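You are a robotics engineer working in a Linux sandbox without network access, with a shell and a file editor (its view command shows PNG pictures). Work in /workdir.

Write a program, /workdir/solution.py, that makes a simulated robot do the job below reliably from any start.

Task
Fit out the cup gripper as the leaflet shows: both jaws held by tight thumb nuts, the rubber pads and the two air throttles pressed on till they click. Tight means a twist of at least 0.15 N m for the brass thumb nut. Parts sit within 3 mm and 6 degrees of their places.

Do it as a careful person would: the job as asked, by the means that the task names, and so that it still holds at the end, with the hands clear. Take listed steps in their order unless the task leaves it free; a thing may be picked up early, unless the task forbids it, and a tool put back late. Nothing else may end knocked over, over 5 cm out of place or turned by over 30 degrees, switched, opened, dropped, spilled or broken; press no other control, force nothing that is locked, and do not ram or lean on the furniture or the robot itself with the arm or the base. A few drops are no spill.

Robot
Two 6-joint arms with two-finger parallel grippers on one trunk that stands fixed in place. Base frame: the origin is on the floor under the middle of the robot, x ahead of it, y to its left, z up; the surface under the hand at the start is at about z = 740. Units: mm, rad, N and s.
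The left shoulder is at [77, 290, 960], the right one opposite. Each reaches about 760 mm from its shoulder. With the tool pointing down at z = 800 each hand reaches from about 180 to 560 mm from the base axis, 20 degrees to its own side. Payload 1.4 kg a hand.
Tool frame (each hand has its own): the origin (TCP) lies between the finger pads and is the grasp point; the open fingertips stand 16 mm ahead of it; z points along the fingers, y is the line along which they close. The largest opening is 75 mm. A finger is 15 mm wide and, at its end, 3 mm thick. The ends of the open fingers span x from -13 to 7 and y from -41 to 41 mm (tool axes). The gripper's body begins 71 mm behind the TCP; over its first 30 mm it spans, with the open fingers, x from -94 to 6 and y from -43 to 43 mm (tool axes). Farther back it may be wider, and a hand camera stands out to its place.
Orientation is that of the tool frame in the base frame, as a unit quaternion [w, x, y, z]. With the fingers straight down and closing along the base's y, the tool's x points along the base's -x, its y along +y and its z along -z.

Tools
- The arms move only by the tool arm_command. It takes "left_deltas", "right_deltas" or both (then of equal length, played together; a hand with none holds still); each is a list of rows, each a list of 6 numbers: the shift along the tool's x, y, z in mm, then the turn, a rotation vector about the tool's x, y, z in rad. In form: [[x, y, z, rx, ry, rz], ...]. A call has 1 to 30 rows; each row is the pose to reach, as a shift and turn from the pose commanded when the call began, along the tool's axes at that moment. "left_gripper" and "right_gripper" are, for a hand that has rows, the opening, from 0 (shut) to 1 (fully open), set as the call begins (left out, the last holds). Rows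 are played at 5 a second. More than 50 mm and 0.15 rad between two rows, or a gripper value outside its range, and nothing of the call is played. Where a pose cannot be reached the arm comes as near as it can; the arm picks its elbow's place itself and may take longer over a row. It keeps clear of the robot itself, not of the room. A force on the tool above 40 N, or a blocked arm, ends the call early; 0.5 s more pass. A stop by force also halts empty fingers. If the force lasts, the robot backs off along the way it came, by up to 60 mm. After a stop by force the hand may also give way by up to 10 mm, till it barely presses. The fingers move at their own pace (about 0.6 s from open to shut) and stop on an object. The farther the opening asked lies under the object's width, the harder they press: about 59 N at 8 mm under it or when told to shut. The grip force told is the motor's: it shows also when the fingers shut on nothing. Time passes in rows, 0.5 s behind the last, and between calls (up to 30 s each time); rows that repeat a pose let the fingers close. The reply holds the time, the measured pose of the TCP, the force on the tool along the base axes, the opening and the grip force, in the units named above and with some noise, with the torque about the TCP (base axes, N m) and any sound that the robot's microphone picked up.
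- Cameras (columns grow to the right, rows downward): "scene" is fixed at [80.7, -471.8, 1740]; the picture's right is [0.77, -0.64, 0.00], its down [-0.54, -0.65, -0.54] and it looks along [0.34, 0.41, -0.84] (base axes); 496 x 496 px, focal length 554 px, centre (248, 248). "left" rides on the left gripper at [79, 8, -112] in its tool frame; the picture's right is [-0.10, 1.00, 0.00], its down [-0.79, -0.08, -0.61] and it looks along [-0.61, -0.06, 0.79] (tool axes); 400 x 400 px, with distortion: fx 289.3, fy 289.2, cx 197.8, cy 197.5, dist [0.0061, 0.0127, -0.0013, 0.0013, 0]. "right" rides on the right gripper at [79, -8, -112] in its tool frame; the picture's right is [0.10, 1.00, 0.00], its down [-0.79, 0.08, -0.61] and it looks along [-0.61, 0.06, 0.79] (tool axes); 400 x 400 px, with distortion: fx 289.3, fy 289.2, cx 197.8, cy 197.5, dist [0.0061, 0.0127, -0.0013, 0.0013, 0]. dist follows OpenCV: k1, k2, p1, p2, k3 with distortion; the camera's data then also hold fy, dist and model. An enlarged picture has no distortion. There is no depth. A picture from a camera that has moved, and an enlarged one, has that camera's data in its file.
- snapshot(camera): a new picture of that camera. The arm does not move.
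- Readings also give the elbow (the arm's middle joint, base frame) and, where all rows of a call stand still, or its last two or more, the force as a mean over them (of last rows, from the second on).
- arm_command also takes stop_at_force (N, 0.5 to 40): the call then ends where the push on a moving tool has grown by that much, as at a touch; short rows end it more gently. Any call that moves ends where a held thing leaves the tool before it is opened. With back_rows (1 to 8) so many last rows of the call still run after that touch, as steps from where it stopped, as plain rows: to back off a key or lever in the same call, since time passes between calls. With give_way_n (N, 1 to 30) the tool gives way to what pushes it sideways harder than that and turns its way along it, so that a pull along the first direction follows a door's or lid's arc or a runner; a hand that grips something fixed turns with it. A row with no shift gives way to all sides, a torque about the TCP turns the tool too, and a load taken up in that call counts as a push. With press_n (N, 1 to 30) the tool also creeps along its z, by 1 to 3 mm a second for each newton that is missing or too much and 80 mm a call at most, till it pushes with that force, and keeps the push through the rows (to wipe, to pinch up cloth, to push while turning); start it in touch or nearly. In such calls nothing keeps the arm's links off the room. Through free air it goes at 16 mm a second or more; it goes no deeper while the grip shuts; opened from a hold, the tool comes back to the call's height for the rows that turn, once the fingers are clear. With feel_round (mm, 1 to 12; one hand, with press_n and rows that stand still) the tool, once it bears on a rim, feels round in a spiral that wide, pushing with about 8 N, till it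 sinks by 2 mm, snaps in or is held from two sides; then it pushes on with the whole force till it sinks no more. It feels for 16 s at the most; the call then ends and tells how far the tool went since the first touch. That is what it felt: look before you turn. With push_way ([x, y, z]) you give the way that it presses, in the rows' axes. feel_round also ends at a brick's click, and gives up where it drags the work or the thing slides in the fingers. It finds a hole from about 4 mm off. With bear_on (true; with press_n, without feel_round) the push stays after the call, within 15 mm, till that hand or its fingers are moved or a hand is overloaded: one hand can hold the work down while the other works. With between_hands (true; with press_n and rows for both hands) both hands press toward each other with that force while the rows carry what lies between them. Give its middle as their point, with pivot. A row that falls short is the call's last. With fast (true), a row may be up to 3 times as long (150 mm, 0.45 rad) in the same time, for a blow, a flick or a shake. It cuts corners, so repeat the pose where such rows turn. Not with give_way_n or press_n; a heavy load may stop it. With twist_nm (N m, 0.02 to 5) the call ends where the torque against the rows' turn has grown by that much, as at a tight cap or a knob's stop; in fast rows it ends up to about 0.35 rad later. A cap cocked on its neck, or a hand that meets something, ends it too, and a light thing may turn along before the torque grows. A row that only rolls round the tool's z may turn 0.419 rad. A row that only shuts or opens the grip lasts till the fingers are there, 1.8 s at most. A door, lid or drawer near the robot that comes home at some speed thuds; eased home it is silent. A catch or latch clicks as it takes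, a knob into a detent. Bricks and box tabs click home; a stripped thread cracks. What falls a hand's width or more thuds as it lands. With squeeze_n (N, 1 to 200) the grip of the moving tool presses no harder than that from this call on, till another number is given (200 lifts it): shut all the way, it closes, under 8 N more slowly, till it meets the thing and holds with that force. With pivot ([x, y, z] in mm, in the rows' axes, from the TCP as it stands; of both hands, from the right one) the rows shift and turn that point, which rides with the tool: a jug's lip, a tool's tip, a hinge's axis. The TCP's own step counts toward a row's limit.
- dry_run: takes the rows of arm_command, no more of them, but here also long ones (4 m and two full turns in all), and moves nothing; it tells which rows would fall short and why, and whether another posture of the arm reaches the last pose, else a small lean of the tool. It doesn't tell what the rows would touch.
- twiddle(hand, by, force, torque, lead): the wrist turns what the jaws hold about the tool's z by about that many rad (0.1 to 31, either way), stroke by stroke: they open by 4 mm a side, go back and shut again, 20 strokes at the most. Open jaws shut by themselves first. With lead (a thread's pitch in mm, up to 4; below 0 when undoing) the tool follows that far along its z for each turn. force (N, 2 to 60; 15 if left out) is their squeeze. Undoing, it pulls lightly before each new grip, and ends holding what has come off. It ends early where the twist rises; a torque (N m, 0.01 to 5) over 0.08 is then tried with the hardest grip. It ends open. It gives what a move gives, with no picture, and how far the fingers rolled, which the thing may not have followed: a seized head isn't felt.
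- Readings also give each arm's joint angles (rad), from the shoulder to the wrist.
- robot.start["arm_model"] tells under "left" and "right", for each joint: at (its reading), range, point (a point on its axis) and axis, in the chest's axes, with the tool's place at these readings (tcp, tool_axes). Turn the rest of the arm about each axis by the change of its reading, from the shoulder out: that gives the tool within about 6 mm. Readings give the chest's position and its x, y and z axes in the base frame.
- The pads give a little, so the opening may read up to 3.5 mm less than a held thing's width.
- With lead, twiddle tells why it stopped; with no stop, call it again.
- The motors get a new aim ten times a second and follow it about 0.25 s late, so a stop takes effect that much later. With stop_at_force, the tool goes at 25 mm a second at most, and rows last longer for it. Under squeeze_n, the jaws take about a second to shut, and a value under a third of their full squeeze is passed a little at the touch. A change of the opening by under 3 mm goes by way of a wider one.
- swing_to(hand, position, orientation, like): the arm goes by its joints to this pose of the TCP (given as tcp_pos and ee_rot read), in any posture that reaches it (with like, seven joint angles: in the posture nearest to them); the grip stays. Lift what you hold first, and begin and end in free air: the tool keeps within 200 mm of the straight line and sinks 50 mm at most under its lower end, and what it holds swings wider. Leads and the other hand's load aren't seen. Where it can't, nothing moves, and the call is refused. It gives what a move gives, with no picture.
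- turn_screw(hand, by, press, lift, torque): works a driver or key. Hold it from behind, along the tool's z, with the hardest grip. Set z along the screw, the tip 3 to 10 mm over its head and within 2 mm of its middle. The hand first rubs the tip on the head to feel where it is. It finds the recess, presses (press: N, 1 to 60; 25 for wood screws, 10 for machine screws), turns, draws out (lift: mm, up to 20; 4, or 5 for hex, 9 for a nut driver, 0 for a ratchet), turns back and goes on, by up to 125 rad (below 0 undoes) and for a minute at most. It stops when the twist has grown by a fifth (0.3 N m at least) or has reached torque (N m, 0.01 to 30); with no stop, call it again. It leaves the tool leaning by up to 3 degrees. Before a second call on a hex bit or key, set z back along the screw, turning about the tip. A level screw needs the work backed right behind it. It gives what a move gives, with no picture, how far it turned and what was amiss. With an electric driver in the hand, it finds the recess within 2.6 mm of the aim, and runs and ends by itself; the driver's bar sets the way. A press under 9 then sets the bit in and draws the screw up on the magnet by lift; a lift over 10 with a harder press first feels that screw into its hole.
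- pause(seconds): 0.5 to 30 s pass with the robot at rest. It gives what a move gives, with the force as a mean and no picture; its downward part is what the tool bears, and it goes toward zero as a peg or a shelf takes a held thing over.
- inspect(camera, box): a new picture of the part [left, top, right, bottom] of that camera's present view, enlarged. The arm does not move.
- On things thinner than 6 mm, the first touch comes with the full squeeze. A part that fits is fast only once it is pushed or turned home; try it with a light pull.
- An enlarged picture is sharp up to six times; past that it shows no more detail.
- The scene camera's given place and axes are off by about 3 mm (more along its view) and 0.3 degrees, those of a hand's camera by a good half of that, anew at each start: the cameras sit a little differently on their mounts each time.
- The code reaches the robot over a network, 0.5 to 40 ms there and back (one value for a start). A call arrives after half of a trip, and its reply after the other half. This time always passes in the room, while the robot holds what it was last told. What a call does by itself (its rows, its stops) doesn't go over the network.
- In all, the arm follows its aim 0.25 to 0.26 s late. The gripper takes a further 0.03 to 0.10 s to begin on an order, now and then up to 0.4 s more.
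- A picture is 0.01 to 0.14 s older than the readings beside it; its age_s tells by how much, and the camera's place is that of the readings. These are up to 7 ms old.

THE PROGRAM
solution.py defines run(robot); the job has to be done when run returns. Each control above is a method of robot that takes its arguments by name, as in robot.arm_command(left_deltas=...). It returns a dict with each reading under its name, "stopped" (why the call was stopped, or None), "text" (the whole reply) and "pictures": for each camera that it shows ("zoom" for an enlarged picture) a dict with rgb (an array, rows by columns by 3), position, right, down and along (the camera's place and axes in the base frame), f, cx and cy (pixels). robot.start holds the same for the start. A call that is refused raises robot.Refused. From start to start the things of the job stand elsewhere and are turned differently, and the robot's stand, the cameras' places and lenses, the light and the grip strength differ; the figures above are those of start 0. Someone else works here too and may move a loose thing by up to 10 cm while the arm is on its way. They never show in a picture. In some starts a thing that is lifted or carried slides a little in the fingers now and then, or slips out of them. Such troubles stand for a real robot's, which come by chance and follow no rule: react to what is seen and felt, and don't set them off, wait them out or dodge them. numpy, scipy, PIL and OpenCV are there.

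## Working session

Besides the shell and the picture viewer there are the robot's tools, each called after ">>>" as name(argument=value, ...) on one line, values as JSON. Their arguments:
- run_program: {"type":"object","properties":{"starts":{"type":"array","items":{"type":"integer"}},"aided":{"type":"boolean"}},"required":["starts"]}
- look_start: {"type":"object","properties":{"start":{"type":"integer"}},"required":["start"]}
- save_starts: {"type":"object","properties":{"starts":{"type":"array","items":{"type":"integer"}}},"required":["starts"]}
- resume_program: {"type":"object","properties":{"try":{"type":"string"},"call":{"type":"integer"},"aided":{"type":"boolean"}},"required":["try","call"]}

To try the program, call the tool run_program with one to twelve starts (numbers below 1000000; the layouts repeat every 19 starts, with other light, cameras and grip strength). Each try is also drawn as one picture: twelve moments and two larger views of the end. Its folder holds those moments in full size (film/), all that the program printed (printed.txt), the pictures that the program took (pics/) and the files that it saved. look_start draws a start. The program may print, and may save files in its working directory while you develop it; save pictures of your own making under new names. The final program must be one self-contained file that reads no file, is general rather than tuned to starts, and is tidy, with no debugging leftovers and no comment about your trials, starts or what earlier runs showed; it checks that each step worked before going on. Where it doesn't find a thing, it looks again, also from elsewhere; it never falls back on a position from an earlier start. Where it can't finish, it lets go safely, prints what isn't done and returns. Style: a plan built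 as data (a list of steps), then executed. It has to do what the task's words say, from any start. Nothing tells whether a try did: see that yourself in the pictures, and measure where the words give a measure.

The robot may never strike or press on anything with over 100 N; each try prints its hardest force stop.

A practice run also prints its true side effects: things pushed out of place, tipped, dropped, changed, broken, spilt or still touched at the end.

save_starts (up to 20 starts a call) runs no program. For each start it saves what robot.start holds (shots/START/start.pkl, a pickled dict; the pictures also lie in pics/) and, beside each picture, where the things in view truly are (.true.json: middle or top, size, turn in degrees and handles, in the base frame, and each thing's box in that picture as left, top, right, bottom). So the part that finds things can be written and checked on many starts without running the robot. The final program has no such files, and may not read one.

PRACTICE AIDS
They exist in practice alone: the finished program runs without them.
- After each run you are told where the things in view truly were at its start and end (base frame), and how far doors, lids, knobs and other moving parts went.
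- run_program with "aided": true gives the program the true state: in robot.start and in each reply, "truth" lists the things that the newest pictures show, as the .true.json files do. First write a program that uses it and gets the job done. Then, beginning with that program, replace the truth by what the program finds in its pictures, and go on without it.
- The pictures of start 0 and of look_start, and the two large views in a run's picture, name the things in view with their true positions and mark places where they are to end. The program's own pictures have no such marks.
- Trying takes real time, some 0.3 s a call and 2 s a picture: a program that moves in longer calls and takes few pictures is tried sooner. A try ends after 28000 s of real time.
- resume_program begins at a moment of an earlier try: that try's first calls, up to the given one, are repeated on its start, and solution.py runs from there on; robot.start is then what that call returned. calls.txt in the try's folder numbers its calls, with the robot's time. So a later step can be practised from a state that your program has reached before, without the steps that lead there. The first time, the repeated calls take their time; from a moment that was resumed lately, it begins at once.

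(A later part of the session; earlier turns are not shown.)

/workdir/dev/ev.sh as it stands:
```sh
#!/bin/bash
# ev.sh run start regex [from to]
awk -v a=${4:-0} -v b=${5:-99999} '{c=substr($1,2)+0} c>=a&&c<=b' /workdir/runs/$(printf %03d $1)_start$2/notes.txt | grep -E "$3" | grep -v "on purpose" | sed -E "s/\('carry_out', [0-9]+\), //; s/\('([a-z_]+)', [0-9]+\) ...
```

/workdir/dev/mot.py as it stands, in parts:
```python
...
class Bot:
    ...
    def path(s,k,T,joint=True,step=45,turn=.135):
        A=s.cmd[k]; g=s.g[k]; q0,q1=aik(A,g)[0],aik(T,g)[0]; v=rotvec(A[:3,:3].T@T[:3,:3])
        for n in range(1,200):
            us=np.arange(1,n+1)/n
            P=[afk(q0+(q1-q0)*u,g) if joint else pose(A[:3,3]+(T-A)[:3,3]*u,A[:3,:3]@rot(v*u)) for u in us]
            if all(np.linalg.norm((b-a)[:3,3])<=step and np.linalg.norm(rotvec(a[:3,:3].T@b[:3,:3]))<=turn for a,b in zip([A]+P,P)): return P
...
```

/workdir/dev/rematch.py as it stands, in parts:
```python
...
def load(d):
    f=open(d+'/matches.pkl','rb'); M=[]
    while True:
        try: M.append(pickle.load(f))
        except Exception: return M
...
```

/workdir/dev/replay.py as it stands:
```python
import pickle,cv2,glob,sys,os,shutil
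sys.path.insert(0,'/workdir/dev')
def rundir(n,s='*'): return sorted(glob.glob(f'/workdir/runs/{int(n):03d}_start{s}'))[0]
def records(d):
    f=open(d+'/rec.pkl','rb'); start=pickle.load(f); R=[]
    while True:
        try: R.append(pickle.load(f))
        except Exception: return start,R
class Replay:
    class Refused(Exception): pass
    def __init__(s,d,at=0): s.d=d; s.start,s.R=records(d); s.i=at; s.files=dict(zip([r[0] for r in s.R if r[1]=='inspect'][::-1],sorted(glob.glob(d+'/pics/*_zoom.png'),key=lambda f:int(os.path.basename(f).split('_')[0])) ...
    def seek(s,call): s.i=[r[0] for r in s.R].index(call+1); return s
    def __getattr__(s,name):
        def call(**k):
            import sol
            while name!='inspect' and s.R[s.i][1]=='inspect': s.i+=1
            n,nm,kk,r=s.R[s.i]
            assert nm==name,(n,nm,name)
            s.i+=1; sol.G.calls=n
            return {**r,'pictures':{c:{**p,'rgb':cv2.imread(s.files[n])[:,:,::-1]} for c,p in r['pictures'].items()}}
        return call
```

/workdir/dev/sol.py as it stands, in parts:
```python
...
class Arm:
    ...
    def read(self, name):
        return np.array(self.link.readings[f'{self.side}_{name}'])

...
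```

```bash
cd /workdir && cat > /tmp/f6.py <<'E'
import sys,glob; sys.path.insert(0,'/workdir/dev')
from rematch import *
L=[]
for d in sorted(glob.glob('/workdir/runs/03[03]_start*')):
    N=open(d+'/notes.txt').read()
    for m in load(d):
        if 'pick' in m['by'] and 'locate' in m['by'] and .08<m['m'][1]<.45:
            c=m['views'][-1][0]; s=re.findall(rf'\[{c} \d+s\] search \S+ -> (\S+)',N); print(d[14:],c,m['things'][0][0],round(m['m'][1],2),s)
E
python3 /tmp/f6.py; dev/ev.sh 33 59 . 744 755
```

```text
030_start24 277 thumb nut 0.13 []
030_start41 148 thumb nut 0.22 ['0.799']
030_start41 578 blue throttle 0.17 ['0.217', '0.974']
030_start50 550 blue throttle 0.3 ['0.752']
033_start117 148 thumb nut 0.21 ['0.817']
033_start117 589 blue throttle 0.28 ['0.947']
033_start59 704 blue throttle 0.3 ['0.788']
033_start60 139 thumb nut 0.23 ['0.947']
033_start60 570 blue throttle 0.17 ['0.487', '0.878']
033_start64 582 blue throttle 0.44 []
033_start67 138 thumb nut 0.34 ['0.669']
033_start79 869 blue throttle 0.19 ['0.539', '0.965']
033_start98 160 thumb nut 0.22 ['0.868']
[745 1383s] search 0.24 -> 0.69
[745 1383s] bearings 0.69 616 [5.94 -2.33 5.45] [-4.4 -12 7.17]
[745 1383s] held 0.68 0.67 [0.02 0.01 0.03 -0.05 -0.01 0.03]
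[745 1383s] sight [-6.25 0.94 20 2.63 15 -12] F [-7.9 5.3 0.7]
[748 1391s] bearings 0.75 570 [-0.07 0.36 -2.94] [2.26 7.7 -4.25]
[748 1391s] held 0.67 0.73 [0.22 0.1 -0.02 7.77 -8.62 -5.33]
[748 1391s] sight [1.27 0.13 17 6.16 -12 -0.66] F [-4.3 2.8 0. ]
[749 1398s] HEARD snap
[749 1398s] lower 3.0 3.5 [0.77 -0.67 -1.53 2.5 9.35 -0.39] F [5.1 -4. 4.7]
[750 1399s] eased [1.4 -1.24 -1.38 6.37 11 0.67] F [6.7 -3.6 3.5]
[754 1401s] bearings 0.73 670 [2.94 -2.68 1.57] [1.04 -0.63 0.67]
[754 1401s] seated [-0.21 0.01 0.25 1.23 -2.68 0. ]
[754 1401s] CHECKPOINT end
```

```bash
cd /workdir && wc -l src/* && cat build.sh && ls runs | tail -15
```

```text
  242 src/a_geometry.py
  125 src/b_models.py
  263 src/c_vision.py
  266 src/d_arm.py
  349 src/e_bench.py
  436 src/f_skills.py
   55 src/g_plan.py
 1736 total
#!/bin/bash
# build.sh [final | experiment.py]
cd /workdir
if [ "$1" = final ]; then cat src/?_*.py | grep -v '#DBG$' > solution.py; else cat src/?_*.py dev/hooks.py $1 > solution.py; fi
cat src/?_*.py dev/hooks.py > dev/sol.py
python3 -c "import solution" && wc -l solution.py; rm -rf __pycache__
031_start58
031_start59
031_start60
031_start61
031_start62
033_start117
033_start59
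033_start60
033_start61
033_start63
033_start64
033_start66
033_start67
033_start79
033_start98
```

```bash
cd /workdir && cat src/d_arm.py
```

```text
# ---------------------------------------------------------------- an arm

DOWN = turn(Y, np.pi)
PINCH = shift(0.5, 0, 9.5)                  # the middle of the fingertips' faces, in the tool frame
UPPER_ARM, FOREARM, FOREARM_BEND = 264.0, np.hypot(245, 60), np.arctan2(60, 245)
LINKS = (shift(20), shift(z=UPPER_ARM) @ turn(Y, -np.pi / 2), shift(245, 0, 60), shift(74), np.eye(4),
         shift(166.3, 0, -44) @ turn(Y, np.pi / 2))
JOINT_AXES = (Z, Y, Y, Y, Z, X)
LOWEST = np.array([-1.9, -1.4, 0.50, -1.50, -1.50, -2.03])
HIGHEST = np.array([1.9, 1.95, 2.85, 1.50, 1.50, 2.03])
RESERVE = np.array([0.3, 0.2, 0.12, 0.05, 0.08, 0.08])      # plans keep this far from the joints' ends
STIFFNESS = np.array([80e3, 80e3, 80e3, 10e3, 10e3, 10e3])  # N mm per rad
SHAKE = np.array([0.004, 0.012, -0.012, 0.012, 0.005, 0.005])
FADING = np.outer([1, -0.83, 0.67, -0.54, 0.42, -0.33, 0.25, -0.17, 0], SHAKE)
CRUISE = TABLE + 150                        # the fingertips travel at this height or above it
FULL_OPENING = 75.0


def stance(x, y, z, yaw, tilt):
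    """The hand with its fingertips at a point, leaning by `tilt` so that it points along `yaw`."""
    return shift(x, y, z) @ turn(Z, yaw) @ turn(Y, -tilt) @ DOWN @ inv(PINCH)


class Link:
    """What the arms share: the robot, its latest readings, and what it has heard."""

    def __init__(self, robot):
        self.robot, self.readings = robot, dict(robot.start)
        self.sounds = []                    # each snap and pop of the part that is being fitted
        self.arms = [Arm(self, 'left'), Arm(self, 'right')]

    @property
    def clicked(self):
        return self.sounds[-1:] == ['snap']

    def call(self, control, **arguments):
        """Calls a control. Where that is cut short, the robot no longer keeps to either arm's aim."""
        reply = getattr(self.robot, control)(**arguments)
        self.readings.update(reply)
        if reply.get('heard'): note('HEARD', reply['heard'])  #DBG
        self.sounds += re.findall('snap|pop', str(reply.get('heard', '')))
        trouble = reply.get('stopped') or next((key for key in reply if 'out of reach' in key), None)
        if trouble:
            note('trouble', trouble, reply.get(trouble))  #DBG
            for arm in self.arms:
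                arm.aim, arm.adrift = arm.reading, True
                if f'{arm.side}_deltas' in arguments and 'left the tool' not in trouble:
                    arm.snags.append(arm.solve(arm.aim))
            raise Setback(trouble)
        return reply


class Arm:
    """One arm with its gripper and camera. Poses given to it and by it are true ones."""

    def __init__(self, link, side):
        self.link, self.side, self.sign = link, side, 1 if side == 'left' else -1
        self.base = np.round(link.readings['chest position']) + (60, 300 * self.sign, 0)
        self.aim = self.reading             # what the robot was last told, in terms of its readings
        self.adrift = True                  # whether the robot's own aim may differ from that
        self.offsets = np.zeros(6)          # true joint angles less their readings
        self.skew = np.eye(4)               # the error that is left near the present work
        self.snags = []                     # the joint angles at which it has been stopped
        self.opening = FULL_OPENING
        self.held = None                    # the part in the hand, with its pose in the tool frame
        self.span = 0.0                     # how wide that part is between the fingers
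        picture = link.readings['pictures'][side]
        axes = Rotation.from_matrix(np.transpose([picture[key] for key in ('right', 'down', 'along')]))
        self.mount = inv(self.reading) @ make_pose(picture['position'], axes)
        self.mount_known = False
        self.lens = picture

    def read(self, name):
        return np.array(self.link.readings[f'{self.side}_{name}'])

    @property
    def reading(self):
        return make_pose(self.read('tcp_pos'), Rotation.from_quat(np.roll(self.read('ee_rot'), -1)))

    @property
    def pose(self):
        return self.true(self.reading)

    @property
    def hand(self):
        return Thing(hand_solids(max(self.read('width'), self.span + 1 if self.held else 0)), self.pose)

    @property
    def empty(self):
        return self.read('width') < 4

    @property
    def load(self):
        """The part in the hand, with its pose in the room."""
        return Thing(self.held.solids, self.pose @ self.held.pose, self.held.kind)

    # kinematics

    def frames(self, angles):
        """The frame of each joint, and last that of the tool."""
        frames = [shift(*self.base)]
        for axis, angle, link in zip(JOINT_AXES, np.moveaxis(angles, -1, 0), LINKS):
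            frames.append(frames[-1] @ turn(axis, angle) @ link)
        return frames

    def solve(self, pose):
        """Joint angles for poses. Beyond the arm's reach the elbow's angle is out of its range."""
        wrist = shift(*-self.base) @ pose @ inv(LINKS[-1])
        swing = np.arctan2(wrist[..., Y, 3], wrist[..., X, 3])
        wrist = turn(Z, -swing) @ wrist
        pitch = np.arctan2(-wrist[..., Z, X], wrist[..., X, X])
        out, high = wrist[..., X, 3] - 20 - 74 * np.cos(pitch), wrist[..., Z, 3] + 74 * np.sin(pitch)
        cosine = (out ** 2 + high ** 2 - UPPER_ARM ** 2 - FOREARM ** 2) / (2 * UPPER_ARM * FOREARM)
        bend = np.arccos(np.clip(cosine, -1, np.cos(LOWEST[2] - FOREARM_BEND)))
        shoulder = np.arctan2(out, high) - np.arctan2(FOREARM * np.sin(bend), UPPER_ARM + FOREARM * np.cos(bend))
        elbow = bend + FOREARM_BEND
        return np.stack([swing, shoulder, elbow - (cosine - np.cos(bend)), pitch - shoulder - elbow + np.pi / 2,
                         np.arcsin(np.clip(wrist[..., Y, X], -1, 1)),
                         np.arctan2(-wrist[..., Y, Z], wrist[..., Y, Y])], -1)

    def true(self, reading):
        return self.skew @ self.frames(self.solve(reading) + self.offsets)[-1]

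    def angles(self, pose):
        """The joint readings at which the hand truly is at a pose."""
        return self.solve(inv(self.skew) @ pose) - self.offsets

    def room(self, pose):
        """How far each joint is from the end of what plans may use of it."""
        angles = self.angles(pose)
        return np.minimum(angles - LOWEST, HIGHEST - angles) - RESERVE

    def reaches(self, pose):
        return (self.room(pose) > -RESERVE).all()

    def strain(self, pose):
        """How awkward poses are for the arm; 100 and more where it does not get there."""
        room, angles = self.room(pose), self.angles(pose)
        short = -room.min(-1)
        tightness = np.exp(-room.clip(0) / 0.15)
        cost = tightness @ (1, 1, 4, 1, 1, 1) + 12 * tightness[..., 2] ** 3 + 0.3 * (angles[..., 4:] ** 2).sum(-1)
        cost += sum(10 * np.exp(-(norm(angles - snag, axis=-1) / 0.3) ** 2) for snag in self.snags)
        return cost + np.where(short > 0, 100 + 100 * short, 0)

    def raised(self, pose, height):
        """A pose lifted, and drawn toward the shoulder as far as the arm's length asks."""
        inward = unit((self.base - pose[:3, 3])[:2])
        poses = shift(*np.outer(inward, np.arange(0, 150, 3)), height) @ pose
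        return poses[np.argmax(self.room(poses)[:, 2] > -0.03)]

    def backed(self, pose, height):
        """A pose drawn off what is between the fingers: upward, or along them where one is over the other."""
        bank = pose[Z, Y]
        way = height * unit(UP - bank * pose[:3, Y] - 2 * abs(bank) * pose[:3, Z])
        return self.raised(shift(*way[:2]) @ pose, way[Z])

    def pressing(self, pose, force):
        """The joint aims at which the soft arm, held at a pose, presses with a force."""
        angles = self.angles(pose)
        frames = self.frames(angles)
        tip = (frames[-1] @ PINCH)[:3, 3]
        levers = [np.cross(frame[:3, axis], tip - frame[:3, 3]) for frame, axis in zip(frames, JOINT_AXES)]
        return angles + np.dot(levers, force) / STIFFNESS

    def route(self, poses):
        """Joint angles, closely spaced, along arcs about the shoulder from the aim through poses."""
        marks = []
        for pose in (self.true(self.aim), *poses):
            x, y, z = (pose @ PINCH)[:3, 3] - self.base
            swing = np.arctan2(y, x)
            attitude = Rotation.from_matrix((turn(Z, -swing) @ pose @ DOWN)[:3, :3])
            marks.append([swing, np.hypot(x, y), z, *attitude.as_euler('ZYX')])
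        dense = np.vstack([np.linspace(a, b, 60) for a, b in zip(marks, marks[1:])])
        dense = gaussian_filter1d(np.pad(dense, ((20, 20), (0, 0)), 'edge'), 5, 0, mode='nearest')
        swing, out, z, yaw, pitch, bank = dense.T
        return self.angles(shift(*self.base) @ turn(Z, swing) @ shift(out, 0, z) @ turn(Z, yaw)
                           @ turn(Y, pitch) @ turn(X, bank) @ DOWN @ inv(PINCH)).clip(LOWEST, HIGHEST)

    def lengths(self, angles):
        """The steps between joint aims, in rows."""
        poses = self.frames(angles)[-1]
        steps = to_row(inv(poses[:-1]) @ poses[1:])
        return np.maximum(norm(steps[:, :3], axis=1) / 42, norm(steps[:, 3:], axis=1) / 0.135)

    def paced(self, angles, pace):
        """Picks rows from a dense route so that the arm starts and stops gently."""
        effort = np.maximum(self.lengths(angles), np.abs(np.diff(angles[:, :4], axis=0)).max(1) / 0.12) / pace
        done = np.r_[0, np.cumsum(effort + 1e-9)]
        count = int(np.ceil(done[-1] + min(2.0, 1.5 * done[-1])))
        speed = np.minimum(np.minimum(np.arange(count), np.arange(count)[::-1]) + 0.5, 2)
        marks = done[-1] * np.cumsum(speed) / speed.sum()
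        return np.column_stack([np.interp(marks, done, column) for column in angles.T])

    # motion

    def play(self, angles, settle=False, wait=False, **options):
        """Sends rows of joint aims to the robot. To settle, a fading shake at the end frees sticking joints."""
        angles = np.vstack([self.solve(self.aim), angles, angles[-1] + FADING[:len(FADING) * settle],
                            *[angles[-1]] * wait]).clip(LOWEST, HIGHEST)
        pieces = 1 + self.lengths(angles) // (3 if options.get('fast') else 1.05)
        poses = self.frames(np.vstack([np.linspace(a, b, int(count) + 1)[1:]
                                       for a, b, count in zip(angles, angles[1:], pieces)]))[-1]
        for first in range(0, len(poses), 30):
            chunk = poses[first:first + 30]
            self.link.call('arm_command', **options, **{
                f'{self.side}_deltas': to_row(inv(self.aim) @ chunk).tolist(),
                f'{self.side}_gripper': self.opening / FULL_OPENING})
            self.aim = chunk[-1]

    def move(self, *poses, pace=1.0, **options):
        self.play(self.paced(self.route(poses), pace), **options)

    def aloft(self, pose):
        level = (pose @ PINCH)[Z, 3]
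        if self.held:
            level = min(level, apply(pose, self.held.points)[:, Z].min() + 20)
        return self.raised(pose, max(0.0, CRUISE - level))

    def travel(self, pose, **options):
        """Moves to a pose by way of the free air above the work."""
        if self.adrift:
            self.move(self.aloft(self.pose))
            turned = np.roll(Rotation.from_matrix(self.aim[:3, :3]).as_quat(), 1)
            self.link.call('swing_to', hand=self.side, position=self.aim[:3, 3].tolist(),
                           orientation=turned.tolist(), like=self.read('joint angles').tolist())
            self.adrift = False
        self.skew = np.eye(4)
        self.move(self.aloft(self.true(self.aim)), self.aloft(pose), pose, **options)

    def grip(self, opening):
        self.opening = opening
        self.rest()

    def rest(self):
        self.play([self.solve(self.aim)])

    def park(self):
        aside = stance(290, 440 * self.sign, TABLE + 210, 0.55 * self.sign, 0.1)
        if norm((self.pose - aside)[:3, 3]) > 30:
            self.travel(aside)

    # camera

    def look(self, points=None, margin=0.0):
        """Takes a picture; with points, one that is enlarged to hold them and a margin round them."""
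        lens = View(self.lens, self.pose @ self.mount)
        half, middle = lens.size / 2, np.full(2, lens.size / 2)
        if points is not None:
            pixels = lens.pixels(points).clip(0, lens.size)
            extra = margin * lens.focal / norm(points.mean(0) - lens.eye)
            half = np.clip(np.ptp(pixels, axis=0).max() / 2 + extra, lens.size / 12, half)
            middle = np.clip((pixels.min(0) + pixels.max(0)) / 2, half, lens.size - half)
        reply = self.link.call('inspect', camera=self.side, box=np.r_[middle - half, middle + half].tolist())
        return View(reply['pictures']['zoom'], self.pose @ self.mount)

    def find_fingers(self):
        """Learns how the camera sits on the hand from how the fingers show in its picture."""
        if self.mount_known:
            return
        found = match([self.look()], [self.hand], [], (3, 3, 3, 0.004, 0.004, 0.004), 6)
        note('fingers', self.side, found.quality, to_row(inv(self.pose) @ found.motion @ self.pose))  #DBG
        if found.quality > 0.6:
            self.mount = inv(self.pose) @ inv(found.motion) @ self.pose @ self.mount
            self.mount_known = True
```

```bash
cd /workdir && cat src/g_plan.py
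```

```text
# ---------------------------------------------------------------- the job

# A step fits a part of a kind at a place on the fixture; a pad's place is given on its jaw.
Step = namedtuple('Step', 'name skill kind place jaw', defaults=[None])
PLAN = [
    Step('left jaw', seat_jaw, LEFT_JAW, (STUD_X, SLIDER_Y, SLIDER_TOP)),
    Step('right jaw', seat_jaw, RIGHT_JAW, (STUD_X, -SLIDER_Y, SLIDER_TOP)),
    Step('left thumb nut', screw_on, NUT, (STUD_X, SLIDER_Y, SLIDER_TOP + JAW_HEIGHT), 'left jaw'),
    Step('right thumb nut', screw_on, NUT, (STUD_X, -SLIDER_Y, SLIDER_TOP + JAW_HEIGHT), 'right jaw'),
    Step('right inner pad', press_on, PAD, (PINS[0][X], -PINS[0][Y], JAW_HEIGHT), 'right jaw'),
    Step('right outer pad', press_on, PAD, (PINS[1][X], -PINS[1][Y], JAW_HEIGHT), 'right jaw'),
    Step('left inner pad', press_on, PAD, (*PINS[0], JAW_HEIGHT), 'left jaw'),
    Step('left outer pad', press_on, PAD, (*PINS[1], JAW_HEIGHT), 'left jaw'),
    Step('blue throttle', press_on, BLUE_THROTTLE, (PORT_X, SLIDER_Y, PORT_SEAT)),
    Step('red throttle', press_on, RED_THROTTLE, (PORT_X, -SLIDER_Y, PORT_SEAT)),
]
PATIENCE = 12                               # setbacks that a step may have; a dead end counts as three


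def persist(robot, bench, action):
    """Runs an action, freeing the hands and trying again after each setback; True if it got done."""
    setbacks = 0
    while setbacks < PATIENCE:
        try:
            if setbacks:
                free_hands(bench)
            action(setbacks > 0)
            return True
        except (Setback, robot.Refused, ValueError) as setback:
            print(f'Setback: {setback}')
            setbacks += 3 if isinstance(setback, DeadEnd) else 1
            note('SETBACK', setback, [(f.name, f.lineno) for f in traceback.extract_tb(setback.__traceback__)][2:])  #DBG
    return False


def carry_out(bench, step, again):
    """Runs a step's skill; on a further try, it first looks at what the last one left."""
    checkpoint(bench, 'begin ' + step.name)  #DBG
    seat = (bench.fitted[step.jaw] if step.kind is PAD else bench.fixture).pose @ shift(*step.place)
    if again:
        look_at_seat(bench, step, seat)
    if step.name not in bench.fitted:
        bench.link.sounds.clear()
    step.skill(bench, step, seat)


def run(robot):
    """Surveys the bench, works through the plan, draws the hands back and reports."""
    bench, left = Bench(robot, PLAN), list(PLAN)
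    if persist(robot, bench, lambda again: bench.survey()):
        while left and persist(robot, bench, lambda again: carry_out(bench, left[0], again)):
            left.pop(0)
    checkpoint(bench, 'end')  #DBG
    persist(robot, bench, lambda again: withdraw(bench))
    print('Not done: ' + ', '.join(step.name for step in left) if left else 'The cup gripper is fitted out.')
```

```bash
cd /workdir && cat src/f_skills.py
```

```text
# ---------------------------------------------------------------- handling parts

IN_HAND = (2, 0.7, 2, 0.01, 0.06, 0.02)     # how far a part may be from where it was gripped
DOUBT = 2.2                                 # how well a part's size in a picture tells its distance
NUDGE = 3.5                                 # the force that slips a part down its pin


def pick(bench, part, leg):
    """Closes in on a part, looking at it again at each stage, and lifts it. False if it has moved."""
    arm, kind = leg.arm, part.kind
    bench.use(arm)
    part.pose, arm.opening = leg.start, leg.width + PLAY
    arm.travel(arm.backed(part.pose @ leg.grip, part.height + 8), wait=True)
    for stage in range(4):
        if not bench.locate(arm, part, 10 if stage else 18, 0.45):
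            arm.move(arm.backed(arm.pose, 30))
            return False
        miss = (part.pose @ leg.grip - arm.pose)[:3, 3]
        note('pick', stage, 'miss', miss, 'part', to_row(part.pose)); obs(arm, part)  #DBG
        if np.abs(miss).max() < 1.6:
            break
        if not arm.reaches(part.pose @ leg.grip):
            arm.snags.append(arm.solve(arm.aim))
            raise Setback(f'the {kind.name} is out of reach from this side')
        arm.move(part.pose @ leg.grip, pace=0.35, settle=True)
    arm.grip(0.0)
    note('gripped', arm.read('width'), arm.read('grasp_force'))  #DBG
    if not -4.5 < arm.read('width') - leg.width < 2.5:
        raise Setback(f'the fingers did not close on the {kind.name}')
    bench.forget(part)
    held = inv(arm.pose) @ part.pose
    arm.held, arm.span = Thing(kind.solids, shift(y=-(held @ leg.grip @ PINCH)[Y, 3]) @ held, kind), leg.width
    arm.move(arm.raised(arm.pose, 25), pace=0.4)
    check_grip(arm, [arm.look(arm.load.points, 8)], [])
    return True


def check_grip(arm, views, screens):
    """Measures how the held part sits between the fingers."""
    if arm.empty:
        raise Setback(f'the {arm.held.kind.name} has slipped out of the fingers')
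    scene, pinch = (views, [arm.load], [arm.hand, *screens]), arm.pose @ PINCH
    kept = match(*scene, np.multiply(IN_HAND, 0.03), 0.4, pinch)
    slid = (search if kept.quality < 0.33 else match)(*scene, IN_HAND, 5, pinch)
    found = slid if slid.quality - 0.06 * slid.surprise > kept.quality else kept
    note('held', kept.quality, slid.quality, to_row(inv(arm.load.pose) @ found.motion @ arm.load.pose) * SC)  #DBG
    if found.quality < 0.33 and found.count > 15:
        raise Setback(f'the {arm.held.kind.name} does not sit in the fingers as it was taken')
    arm.held.pose = inv(arm.pose) @ found.motion @ arm.load.pose


def comes_away(arm):
    """Pulls lightly at the held part; where it stays put, the hand eases off again."""
    start = arm.pose
    arm.move(arm.raised(start, 25), pace=0.3, wait=True)
    note('pull', (arm.pose - start)[:3, 3], arm.read('force'))  #DBG
    if (arm.pose - start)[Z, 3] > 6:
        return True
    arm.move(start, pace=0.3)
    return False


def let_go(arm):
    """Opens the fingers, draws the hand up and returns the part."""
    part, arm.held = arm.load, None
    arm.grip(arm.span + PLAY)
    arm.move(arm.backed(arm.pose, part.height + 5), pace=0.4, wait=True)
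    return part


def set_down(bench, arm, spot):
    """Puts the held part on the table; returns it, unless it was left to tip over."""
    goal = spot @ inv(arm.held.pose)
    arm.travel(arm.raised(goal, 20), wait=True)
    with contextlib.suppress(Setback):
        check_grip(arm, [arm.look(arm.load.points, 8)], [])
    arm.move(shift(z=-3) @ spot @ inv(arm.held.pose), pace=0.2, settle=True)
    note('set down', to_row(arm.load.pose), arm.read('force'))  #DBG
    part = let_go(arm)
    if lean(part.pose) > 0.15:
        bench.forget(part)
        return None
    part.pose = shift(*part.centre[:2], TABLE) @ turn(Z, heading(part.pose)) @ shift(*-part.middle[:2])
    bench.loose.append(part)
    return part


def fetch(bench, kind, seat):
    """Gets a part into a hand that can put it on the seat; returns that last leg of its way."""
    part = None
    for _ in range(8):
        part = part or bench.find(kind)
        leg = plan_leg(bench, part, seat)
        if not leg.final:
            bench.scan(bench.look_over(apply(leg.end, part.middle), 400))
            leg = plan_leg(bench, part, seat)
        if not pick(bench, part, leg):
            part = None
        elif leg.final:
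            return leg
        else:
            part = set_down(bench, leg.arm, leg.end)
    raise Setback(f'the {kind.name} could not be picked up')


def take_bearings(bench, arm, point, screens, margin=35):
    """Corrects the arm's pose against the fixture; returns a whole view and one round a point."""
    views = [arm.look(), arm.look(point[None], margin)]
    screens = [arm.hand, *screens, *(part for part in bench.fitted.values() if part not in bench.fast)]
    found = search(views, [bench.fixture, *bench.fast], screens, (3, 3, 3, 0.006, 0.006, 0.006), 4, shift(*point))
    note('bearings', round(found.quality, 2), found.count, apply(found.motion, point) - point, to_row(found.motion)[3:] * 1e3)  #DBG
    if found.quality < 0.4 or found.surprise > 5:
        raise Setback('the cup gripper does not show as it should')
    arm.skew = inv(found.motion) @ arm.skew
    for view in views:
        view.place(arm.pose @ arm.mount)
    return views


def off_seat(arm, part, seat, doubt):
    """How far a part is beside its seat and above it, if its distance from the camera is that doubtful."""
    offset, ray = (part.pose - seat)[:3, 3], unit(part.centre - (arm.pose @ arm.mount)[:3, 3])
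    offset -= ray * np.clip(offset[:2] @ ray[:2] / (ray[:2] @ ray[:2]), -doubt, doubt)
    return norm(offset[:2]), offset[Z]


def sight(bench, arm, seat, doubt=0.0):
    """Looks at the held part and its seat; returns how far it is beside the seat, and above it."""
    views = take_bearings(bench, arm, (arm.pose @ PINCH)[:3, 3] - 8 * UP, [arm.load])
    check_grip(arm, views[1:] if arm.held.kind.round else views, bench.fitted.values())
    note('sight', to_row(inv(seat) @ arm.load.pose) * SC, 'F', arm.read('force'))  #DBG
    return off_seat(arm, arm.load, seat, doubt)


def lower(arm, seat, heights, forces, circle=0.0):
    """Lowers the held part through heights over its seat, pressing, circling and shaking a little."""
    heights, forces, circle = np.broadcast_arrays(heights, forces, circle)
    rows = []
    for row, (height, force, radius) in enumerate(zip(heights, forces, circle)):
        goal = seat @ shift(radius * np.cos(row), radius * np.sin(row), height) @ inv(arm.held.pose)
        rows.append(arm.pressing(goal, -force * UP) + SHAKE / 2 * (-1) ** row * (row < len(heights) - 1))
    arm.play(rows)
    note('lower', heights[-1], forces[-1], to_row(inv(seat) @ arm.load.pose) * SC, 'F', arm.read('force'))  #DBG


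def line_up(bench, arm, seat):
    """Brings the held part to just above the pin that it goes on."""
    for moves in range(3):
        beside, _ = sight(bench, arm, seat)
        if not arm.reaches(seat @ inv(arm.held.pose)):
            arm.snags.append(arm.solve(arm.aim))
            raise Setback(f'the place of the {arm.held.kind.name} is out of reach with this grip')
        if moves == 2 or (moves and beside < 2):
            return
        arm.move(seat @ shift(z=arm.held.kind.entry + 9) @ inv(arm.held.pose), pace=0.25, settle=True)


def slip_on(bench, arm, seat):
    """Lowers the held part down its pin; False where it does not go as far as it should."""
    rest, height = arm.held.kind.rest, (arm.load.pose - seat)[Z, 3]
    for circle in (0.0, 2.0, 3.5):
        share = np.linspace(0, 1, 9 + int(max(height - rest, 0) / 2 + 3 * circle))
        lower(arm, seat, height + share * (rest - 2 - height), NUDGE * share ** 4, circle * np.sin(np.pi * share))
        if bench.link.clicked:
            return True
        beside, height = sight(bench, arm, seat, DOUBT)
        if beside > 4 or (beside < 1.8 and height < rest):
            return beside < 4
    return False


def straddle(bench, arm, pose, opening, height):
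    """Brings the open fingers down from a height to a pose astride something on the fixture."""
    bench.use(arm)
    arm.opening = opening
    go = arm.move if norm((arm.pose - pose)[:2, 3]) < 25 and not arm.adrift else arm.travel
    go(arm.raised(pose, height), wait=True)
    take_bearings(bench, arm, (pose @ PINCH)[:3, 3], [])
    arm.move(pose, pace=0.3, settle=True)


def bring(bench, step, seat):
    """Puts the step's part on its pin, still held; returns the arm and the seat as spun for it."""
    kind, part = step.kind, bench.fitted.get(step.name)
    if part:
        leg = plan_hold(bench, kind, part.pose, [thing for thing in bench.built if thing is not part])
        arm, seat = leg.arm, seat @ turn(Z, heading(inv(seat) @ leg.end) * kind.round)
        straddle(bench, arm, leg.start @ leg.grip, kind.width + PLAY, part.height + 8)
        arm.grip(0.0)
        arm.held, arm.span = Thing(kind.solids, inv(arm.pose) @ leg.start, kind), kind.width
        del bench.fitted[step.name]
    else:
        leg = fetch(bench, kind, seat)
        arm, seat = leg.arm, leg.end
        arm.travel(arm.raised(seat @ inv(arm.held.pose), kind.entry + 14), wait=True)
        line_up(bench, arm, seat)
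    for _ in range(3):
        if slip_on(bench, arm, seat) or not comes_away(arm):
            return arm, seat
        line_up(bench, arm, seat)
    raise Setback(f'the {kind.name} does not go on')


def measure(bench, arm, views, part, spread, poses):
    """Finds a part on the fixture anew, near one of some poses."""
    screens = [arm.hand, *(thing for thing in bench.built if thing is not part)]
    seen = best_match(views, [Thing(part.solids, pose) for pose in poses], screens, 5, 0.45, spread)
    if seen is None:
        raise Setback(f'the {part.kind.name} is not where it was put')
    part.pose = seen.pose


def leave(bench, arm, seat, spread, tolerance):
    """Lets go of the part and checks that it sits on its seat."""
    part = let_go(arm)
    part.pose = seat
    measure(bench, arm, take_bearings(bench, arm, seat[:3, 3] + 12 * UP, [part]), part, spread, [seat])
    note('seated', to_row(inv(seat) @ part.pose) * SC)  #DBG
    if norm(off_seat(arm, part, seat, DOUBT)) > tolerance:
        raise Setback(f'the {part.kind.name} does not sit right')
    return part


# ---------------------------------------------------------------- jaws, pads and throttles

ON_PIN = (0.7, 0.7, 3, 0.02, 0.02, 0.01)    # how far fitted parts may be from where they belong
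ON_SLIDER = (0.5, 0.7, 0.7, 0.003, 0.003, 0.05)
ON_STUD = (0.3, 0.3, 3, 0.003, 0.003, 0.003)
IN_LINE = 0.018                             # a jaw that is turned by more than this is set straight
LAST_PUSH = 1.2                             # kept till the fingers open, lest the arm's rebound lift the part
LONGEST_LEAD = 100.0                        # an aim farther beyond the hand counts as a blocked arm


def seat_jaw(bench, step, seat):
    """Sets a jaw on its slider's stud and dowel."""
    arm, seat = bring(bench, step, seat)
    lower(arm, seat, 0, np.linspace(NUDGE - 1, 0, 3))
    bench.fitted[step.name] = leave(bench, arm, seat, ON_SLIDER, 2.0)


def askew(jaw, seat):
    """How far a jaw is turned about the stud that has that seat for a nut."""
    return heading(inv(seat) @ jaw.pose)


def measure_jaw(bench, arm, views, jaw, seat):
    poses = seat @ shift(z=-JAW_HEIGHT) @ turn(Z, [askew(jaw, seat), 0.04, -0.04])
    measure(bench, arm, views, jaw, ON_SLIDER, poses)


def straighten(bench, jaw, seat):
    """Takes a loose jaw by its outer pin and turns it till it is seen to be in line."""
    x, y = PINS[-1]
    pin = jaw.pose @ shift(x, y if jaw.kind is LEFT_JAW else -y, JAW_HEIGHT)
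    leg = plan_hold(bench, PAD, pin, bench.built)
    arm = leg.arm
    straddle(bench, arm, leg.end @ leg.grip, PAD.width + PLAY, 25)
    arm.grip(5)
    for _ in range(6):
        measure_jaw(bench, arm, take_bearings(bench, arm, jaw.centre, [], 50), jaw, seat)
        note('askew', askew(jaw, seat) * 1e3)  #DBG
        if abs(askew(jaw, seat)) < IN_LINE / 3:
            break
        arm.move(seat @ turn(Z, -0.8 * askew(jaw, seat)) @ inv(seat) @ arm.true(arm.aim), settle=True)
    arm.grip(PAD.width + PLAY)
    arm.move(arm.raised(arm.pose, 25), pace=0.4)


def press_on(bench, step, seat):
    """Presses a pad or a throttle on, ever harder, till it clicks."""
    arm, seat = bring(bench, step, seat)
    give = norm((arm.frames(arm.pressing(arm.pose, -UP))[-1] - arm.reading)[:3, 3])
    force, most = NUDGE, min(16.0, LONGEST_LEAD / give)
    while not bench.link.clicked and force < most:
        lower(arm, seat, 0, np.minimum(force + np.linspace(0.6, 3, 5), most))
        force = min(force + 3, most)
    arm.play([arm.pressing(arm.pose, -less * UP) for less in np.linspace(force - 1, LAST_PUSH, int(force))])
    note('eased', to_row(inv(seat) @ arm.load.pose) * SC, 'F', arm.read('force'))  #DBG
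    part = leave(bench, arm, seat, ON_PIN, 3.0 if bench.link.clicked else 1.2)
    if bench.link.sounds and not bench.link.clicked:
        raise Setback(f'the {step.kind.name} has come off its click again')
    bench.fitted[step.name] = part
    bench.fast.append(part)


# ---------------------------------------------------------------- thumb nuts

LEAD = 1.0 / (2 * np.pi)                    # how far the thread goes down in one rad
TIGHT = 420.0                               # N mm: well over what is asked, as the wrist's friction counts too
SNUG = 1.0                                  # the gap under a nut from which on it is turned with a firm grip
LIGHT_GRIP, LET_GO = NUT.width - 2.6, NUT.width + 9


def swing(stroke, start, end, opening, gap):
    """Sets the fingers and swings the hand round a nut. Open, it rises on the way and settles at the end."""
    arm, free = stroke.arm, opening > NUT.width
    phase = np.linspace(0, 2 * np.pi, int(5 + 4 * abs(end - start)))
    spins = start + (end - start) * (phase - np.sin(phase)) / (2 * np.pi)
    heights = gap + free * (1 + 3 * (1 - np.cos(phase)))
    arm.opening = opening
    arm.play(arm.angles(stroke.seat @ turn(Z, spins) @ shift(z=heights) @ stroke.grip), settle=free, fast=True)
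    note('swing', end, arm.read('torque'), arm.read('force'), arm.read('width'), arm.read('grasp_force'), to_row(inv(stroke.seat @ turn(Z, end) @ shift(z=gap)) @ arm.pose @ inv(stroke.grip)) * SC)  #DBG


def start_nut(bench, step, seat):
    """Sets a nut on the stud and gives it a first turn, so that the thread takes."""
    arm, spun = bring(bench, step, seat)
    gap, grip = (arm.load.pose - seat)[Z, 3], inv(arm.held.pose)
    lower(arm, spun, gap, np.linspace(NUDGE - 1, 0, 3))
    end = np.clip(swing_range(arm, NUT, spun, grip, [])[0], -1.4, -0.4)
    swing(Stroke(arm, spun, grip, 0, end / 2, end), 0, end, 0, gap - 3)
    if comes_away(arm):
        raise Setback('the thread has not taken the thumb nut')
    nut = let_go(arm)
    nut.pose = seat @ shift(z=gap)
    return nut


def gauge(bench, stroke, nut, jaw):
    """Looks at a nut and the jaw under it; returns the gap between them."""
    stroke.arm.rest()
    views = take_bearings(bench, stroke.arm, nut.centre, [])
    measure(bench, stroke.arm, views[1:], nut, ON_STUD, [nut.pose])
    gap = (nut.pose - stroke.seat)[Z, 3]
    nut.pose = stroke.seat @ shift(z=gap)
    measure_jaw(bench, stroke.arm, views, jaw, stroke.seat)
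    note('GAP', gap, 'jaw', to_row(inv(stroke.seat) @ jaw.pose) * SC)  #DBG
    return gap


def run_down(bench, stroke, nut, jaw):
    """Turns a nut with a light grip, stroke by stroke, till it is seen to be nearly down."""
    straddle(bench, stroke.arm, nut.pose @ shift(z=1) @ turn(Z, stroke.middle) @ stroke.grip, LET_GO + 6, 20)
    for _ in range(8):
        gap = gauge(bench, stroke, nut, jaw)
        if gap < SNUG:
            return
        strokes = int(min(gap - SNUG / 2, 2.5) / LEAD / (stroke.start - stroke.end))
        spins = [stroke.middle, stroke.end, *(stroke.start, stroke.end) * strokes, stroke.middle]
        for start, end in zip(spins, spins[1:]):
            gap -= LEAD * max(start - end, 0)
            swing(stroke, start, end, LIGHT_GRIP if start > end else LET_GO, gap)
        nut.pose = stroke.seat @ shift(z=gap)
    raise Setback('the thumb nut does not run down')


def tighten(stroke):
    """Turns a nut by small steps with a firm grip till the soft wrist is wound up by a tight twist."""
    arm, end = stroke.arm, max(stroke.end, stroke.middle - 0.75)
    for _ in range(18):
        arm.grip(0.0)
        if not -3 < arm.read('width') - NUT.width < 0.6:
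            raise Setback('the fingers did not close on the thumb nut')
        twists = [0.0]  #DBG
        for spin in np.linspace(stroke.middle, end, 7)[1:]:
            goal = stroke.seat @ turn(Z, spin) @ shift(z=1.5) @ stroke.grip
            arm.play([arm.angles(goal)])
            twists.append(heading(arm.pose @ inv(goal)) * 10)  #DBG
            if tight := heading(arm.pose @ inv(goal)) * STIFFNESS[-1] > TIGHT:
                break
        note('twists', np.array(twists), 'read', arm.read('torque')[Z], 'z', (arm.pose - goal)[Z, 3] + 1.5)  #DBG
        arm.grip(LET_GO)
        swing(stroke, spin, stroke.middle, LET_GO, 0.5)
        if tight:
            return
    raise Setback('the thumb nut does not get tight')


def loosen(stroke):
    """Turns a nut back by one whole stroke."""
    for start, end in ((stroke.middle, stroke.start), (stroke.start, stroke.end), (stroke.end, stroke.middle)):
        stroke.arm.grip(LET_GO if start > end else 0.0)
        swing(stroke, start, end, stroke.arm.opening, 1.0)
    stroke.arm.grip(LET_GO)


def screw_on(bench, step, seat):
    """Runs a thumb nut down its stud and tightens it, with the jaw under it in line."""
    if step.name not in bench.fitted:
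        bench.fitted[step.name] = start_nut(bench, step, seat)
    nut, jaw, stroke = bench.fitted[step.name], bench.fitted[step.jaw], plan_stroke(bench, seat)
    note('stroke', stroke.arm.side, np.arccos(-stroke.grip[2, 2]), stroke.start, stroke.end)  #DBG
    for _ in range(4):
        run_down(bench, stroke, nut, jaw)
        checkpoint(bench, 'near', stroke=stroke)  #DBG
        if abs(askew(jaw, seat)) < IN_LINE:
            tighten(stroke)
            if gauge(bench, stroke, nut, jaw) > 1.2 * SNUG:
                raise Setback('the thumb nut has jammed above the jaw')
            if abs(askew(jaw, seat)) < 1.3 * IN_LINE:
                stroke.arm.move(stroke.arm.raised(stroke.arm.pose, 20), pace=0.4)
                bench.fast += [jaw, nut]
                return
        loosen(stroke)
        straighten(bench, jaw, seat)
    raise Setback(f'the {step.jaw} does not stay in line')


# ---------------------------------------------------------------- after a setback

def free_hands(bench):
    """Sets down what a hand still holds, and lifts the hands clear of the work."""
    for arm in bench.arms:
        if arm.held and arm.empty:
            bench.forget(arm.load)
            arm.held = None
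        if arm.held and not bench.link.clicked and comes_away(arm):
            arm.move(arm.aloft(arm.pose), pace=0.4)
            things = bench.built + bench.loose
            up = arm.load.pose[Z, :3] if lean(arm.load.pose) > 0.3 else UP
            spots = free_spots(arm.held, things) @ tipped(arm.held, up)
            set_down(bench, arm, spots[effort(arm, spots @ inv(arm.held.pose), arm.span, things).argmin()])
        arm.held = None
        arm.grip(max(arm.opening, 40.0))
        arm.move(arm.aloft(arm.pose), pace=0.4)


def withdraw(bench):
    free_hands(bench)
    for arm in bench.arms:
        arm.park()


def look_at_seat(bench, step, seat):
    """Notes whether the step's part has been left on its pin."""
    bench.fitted.pop(step.name, None)
    arm = bench.arms[int(seat[Y, 3] < 0)]
    bench.look_from_above(arm, seat[:3, 3], (250, 0.6, 0))
    options = [Thing(step.kind.solids, seat @ shift(z=z), step.kind) for z in np.arange(0, step.kind.entry, 5)]
    views = take_bearings(bench, arm, seat[:3, 3] + 15 * UP, options[:1], 50)
    part = best_match(views, options, [arm.hand, *bench.built], 5, 0.54, (1, 1, 3, 0.03, 0.03, 0.05))
    note('on seat', part and to_row(inv(seat) @ part.pose) * SC)  #DBG
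    if part:
        bench.fitted[step.name] = part
```

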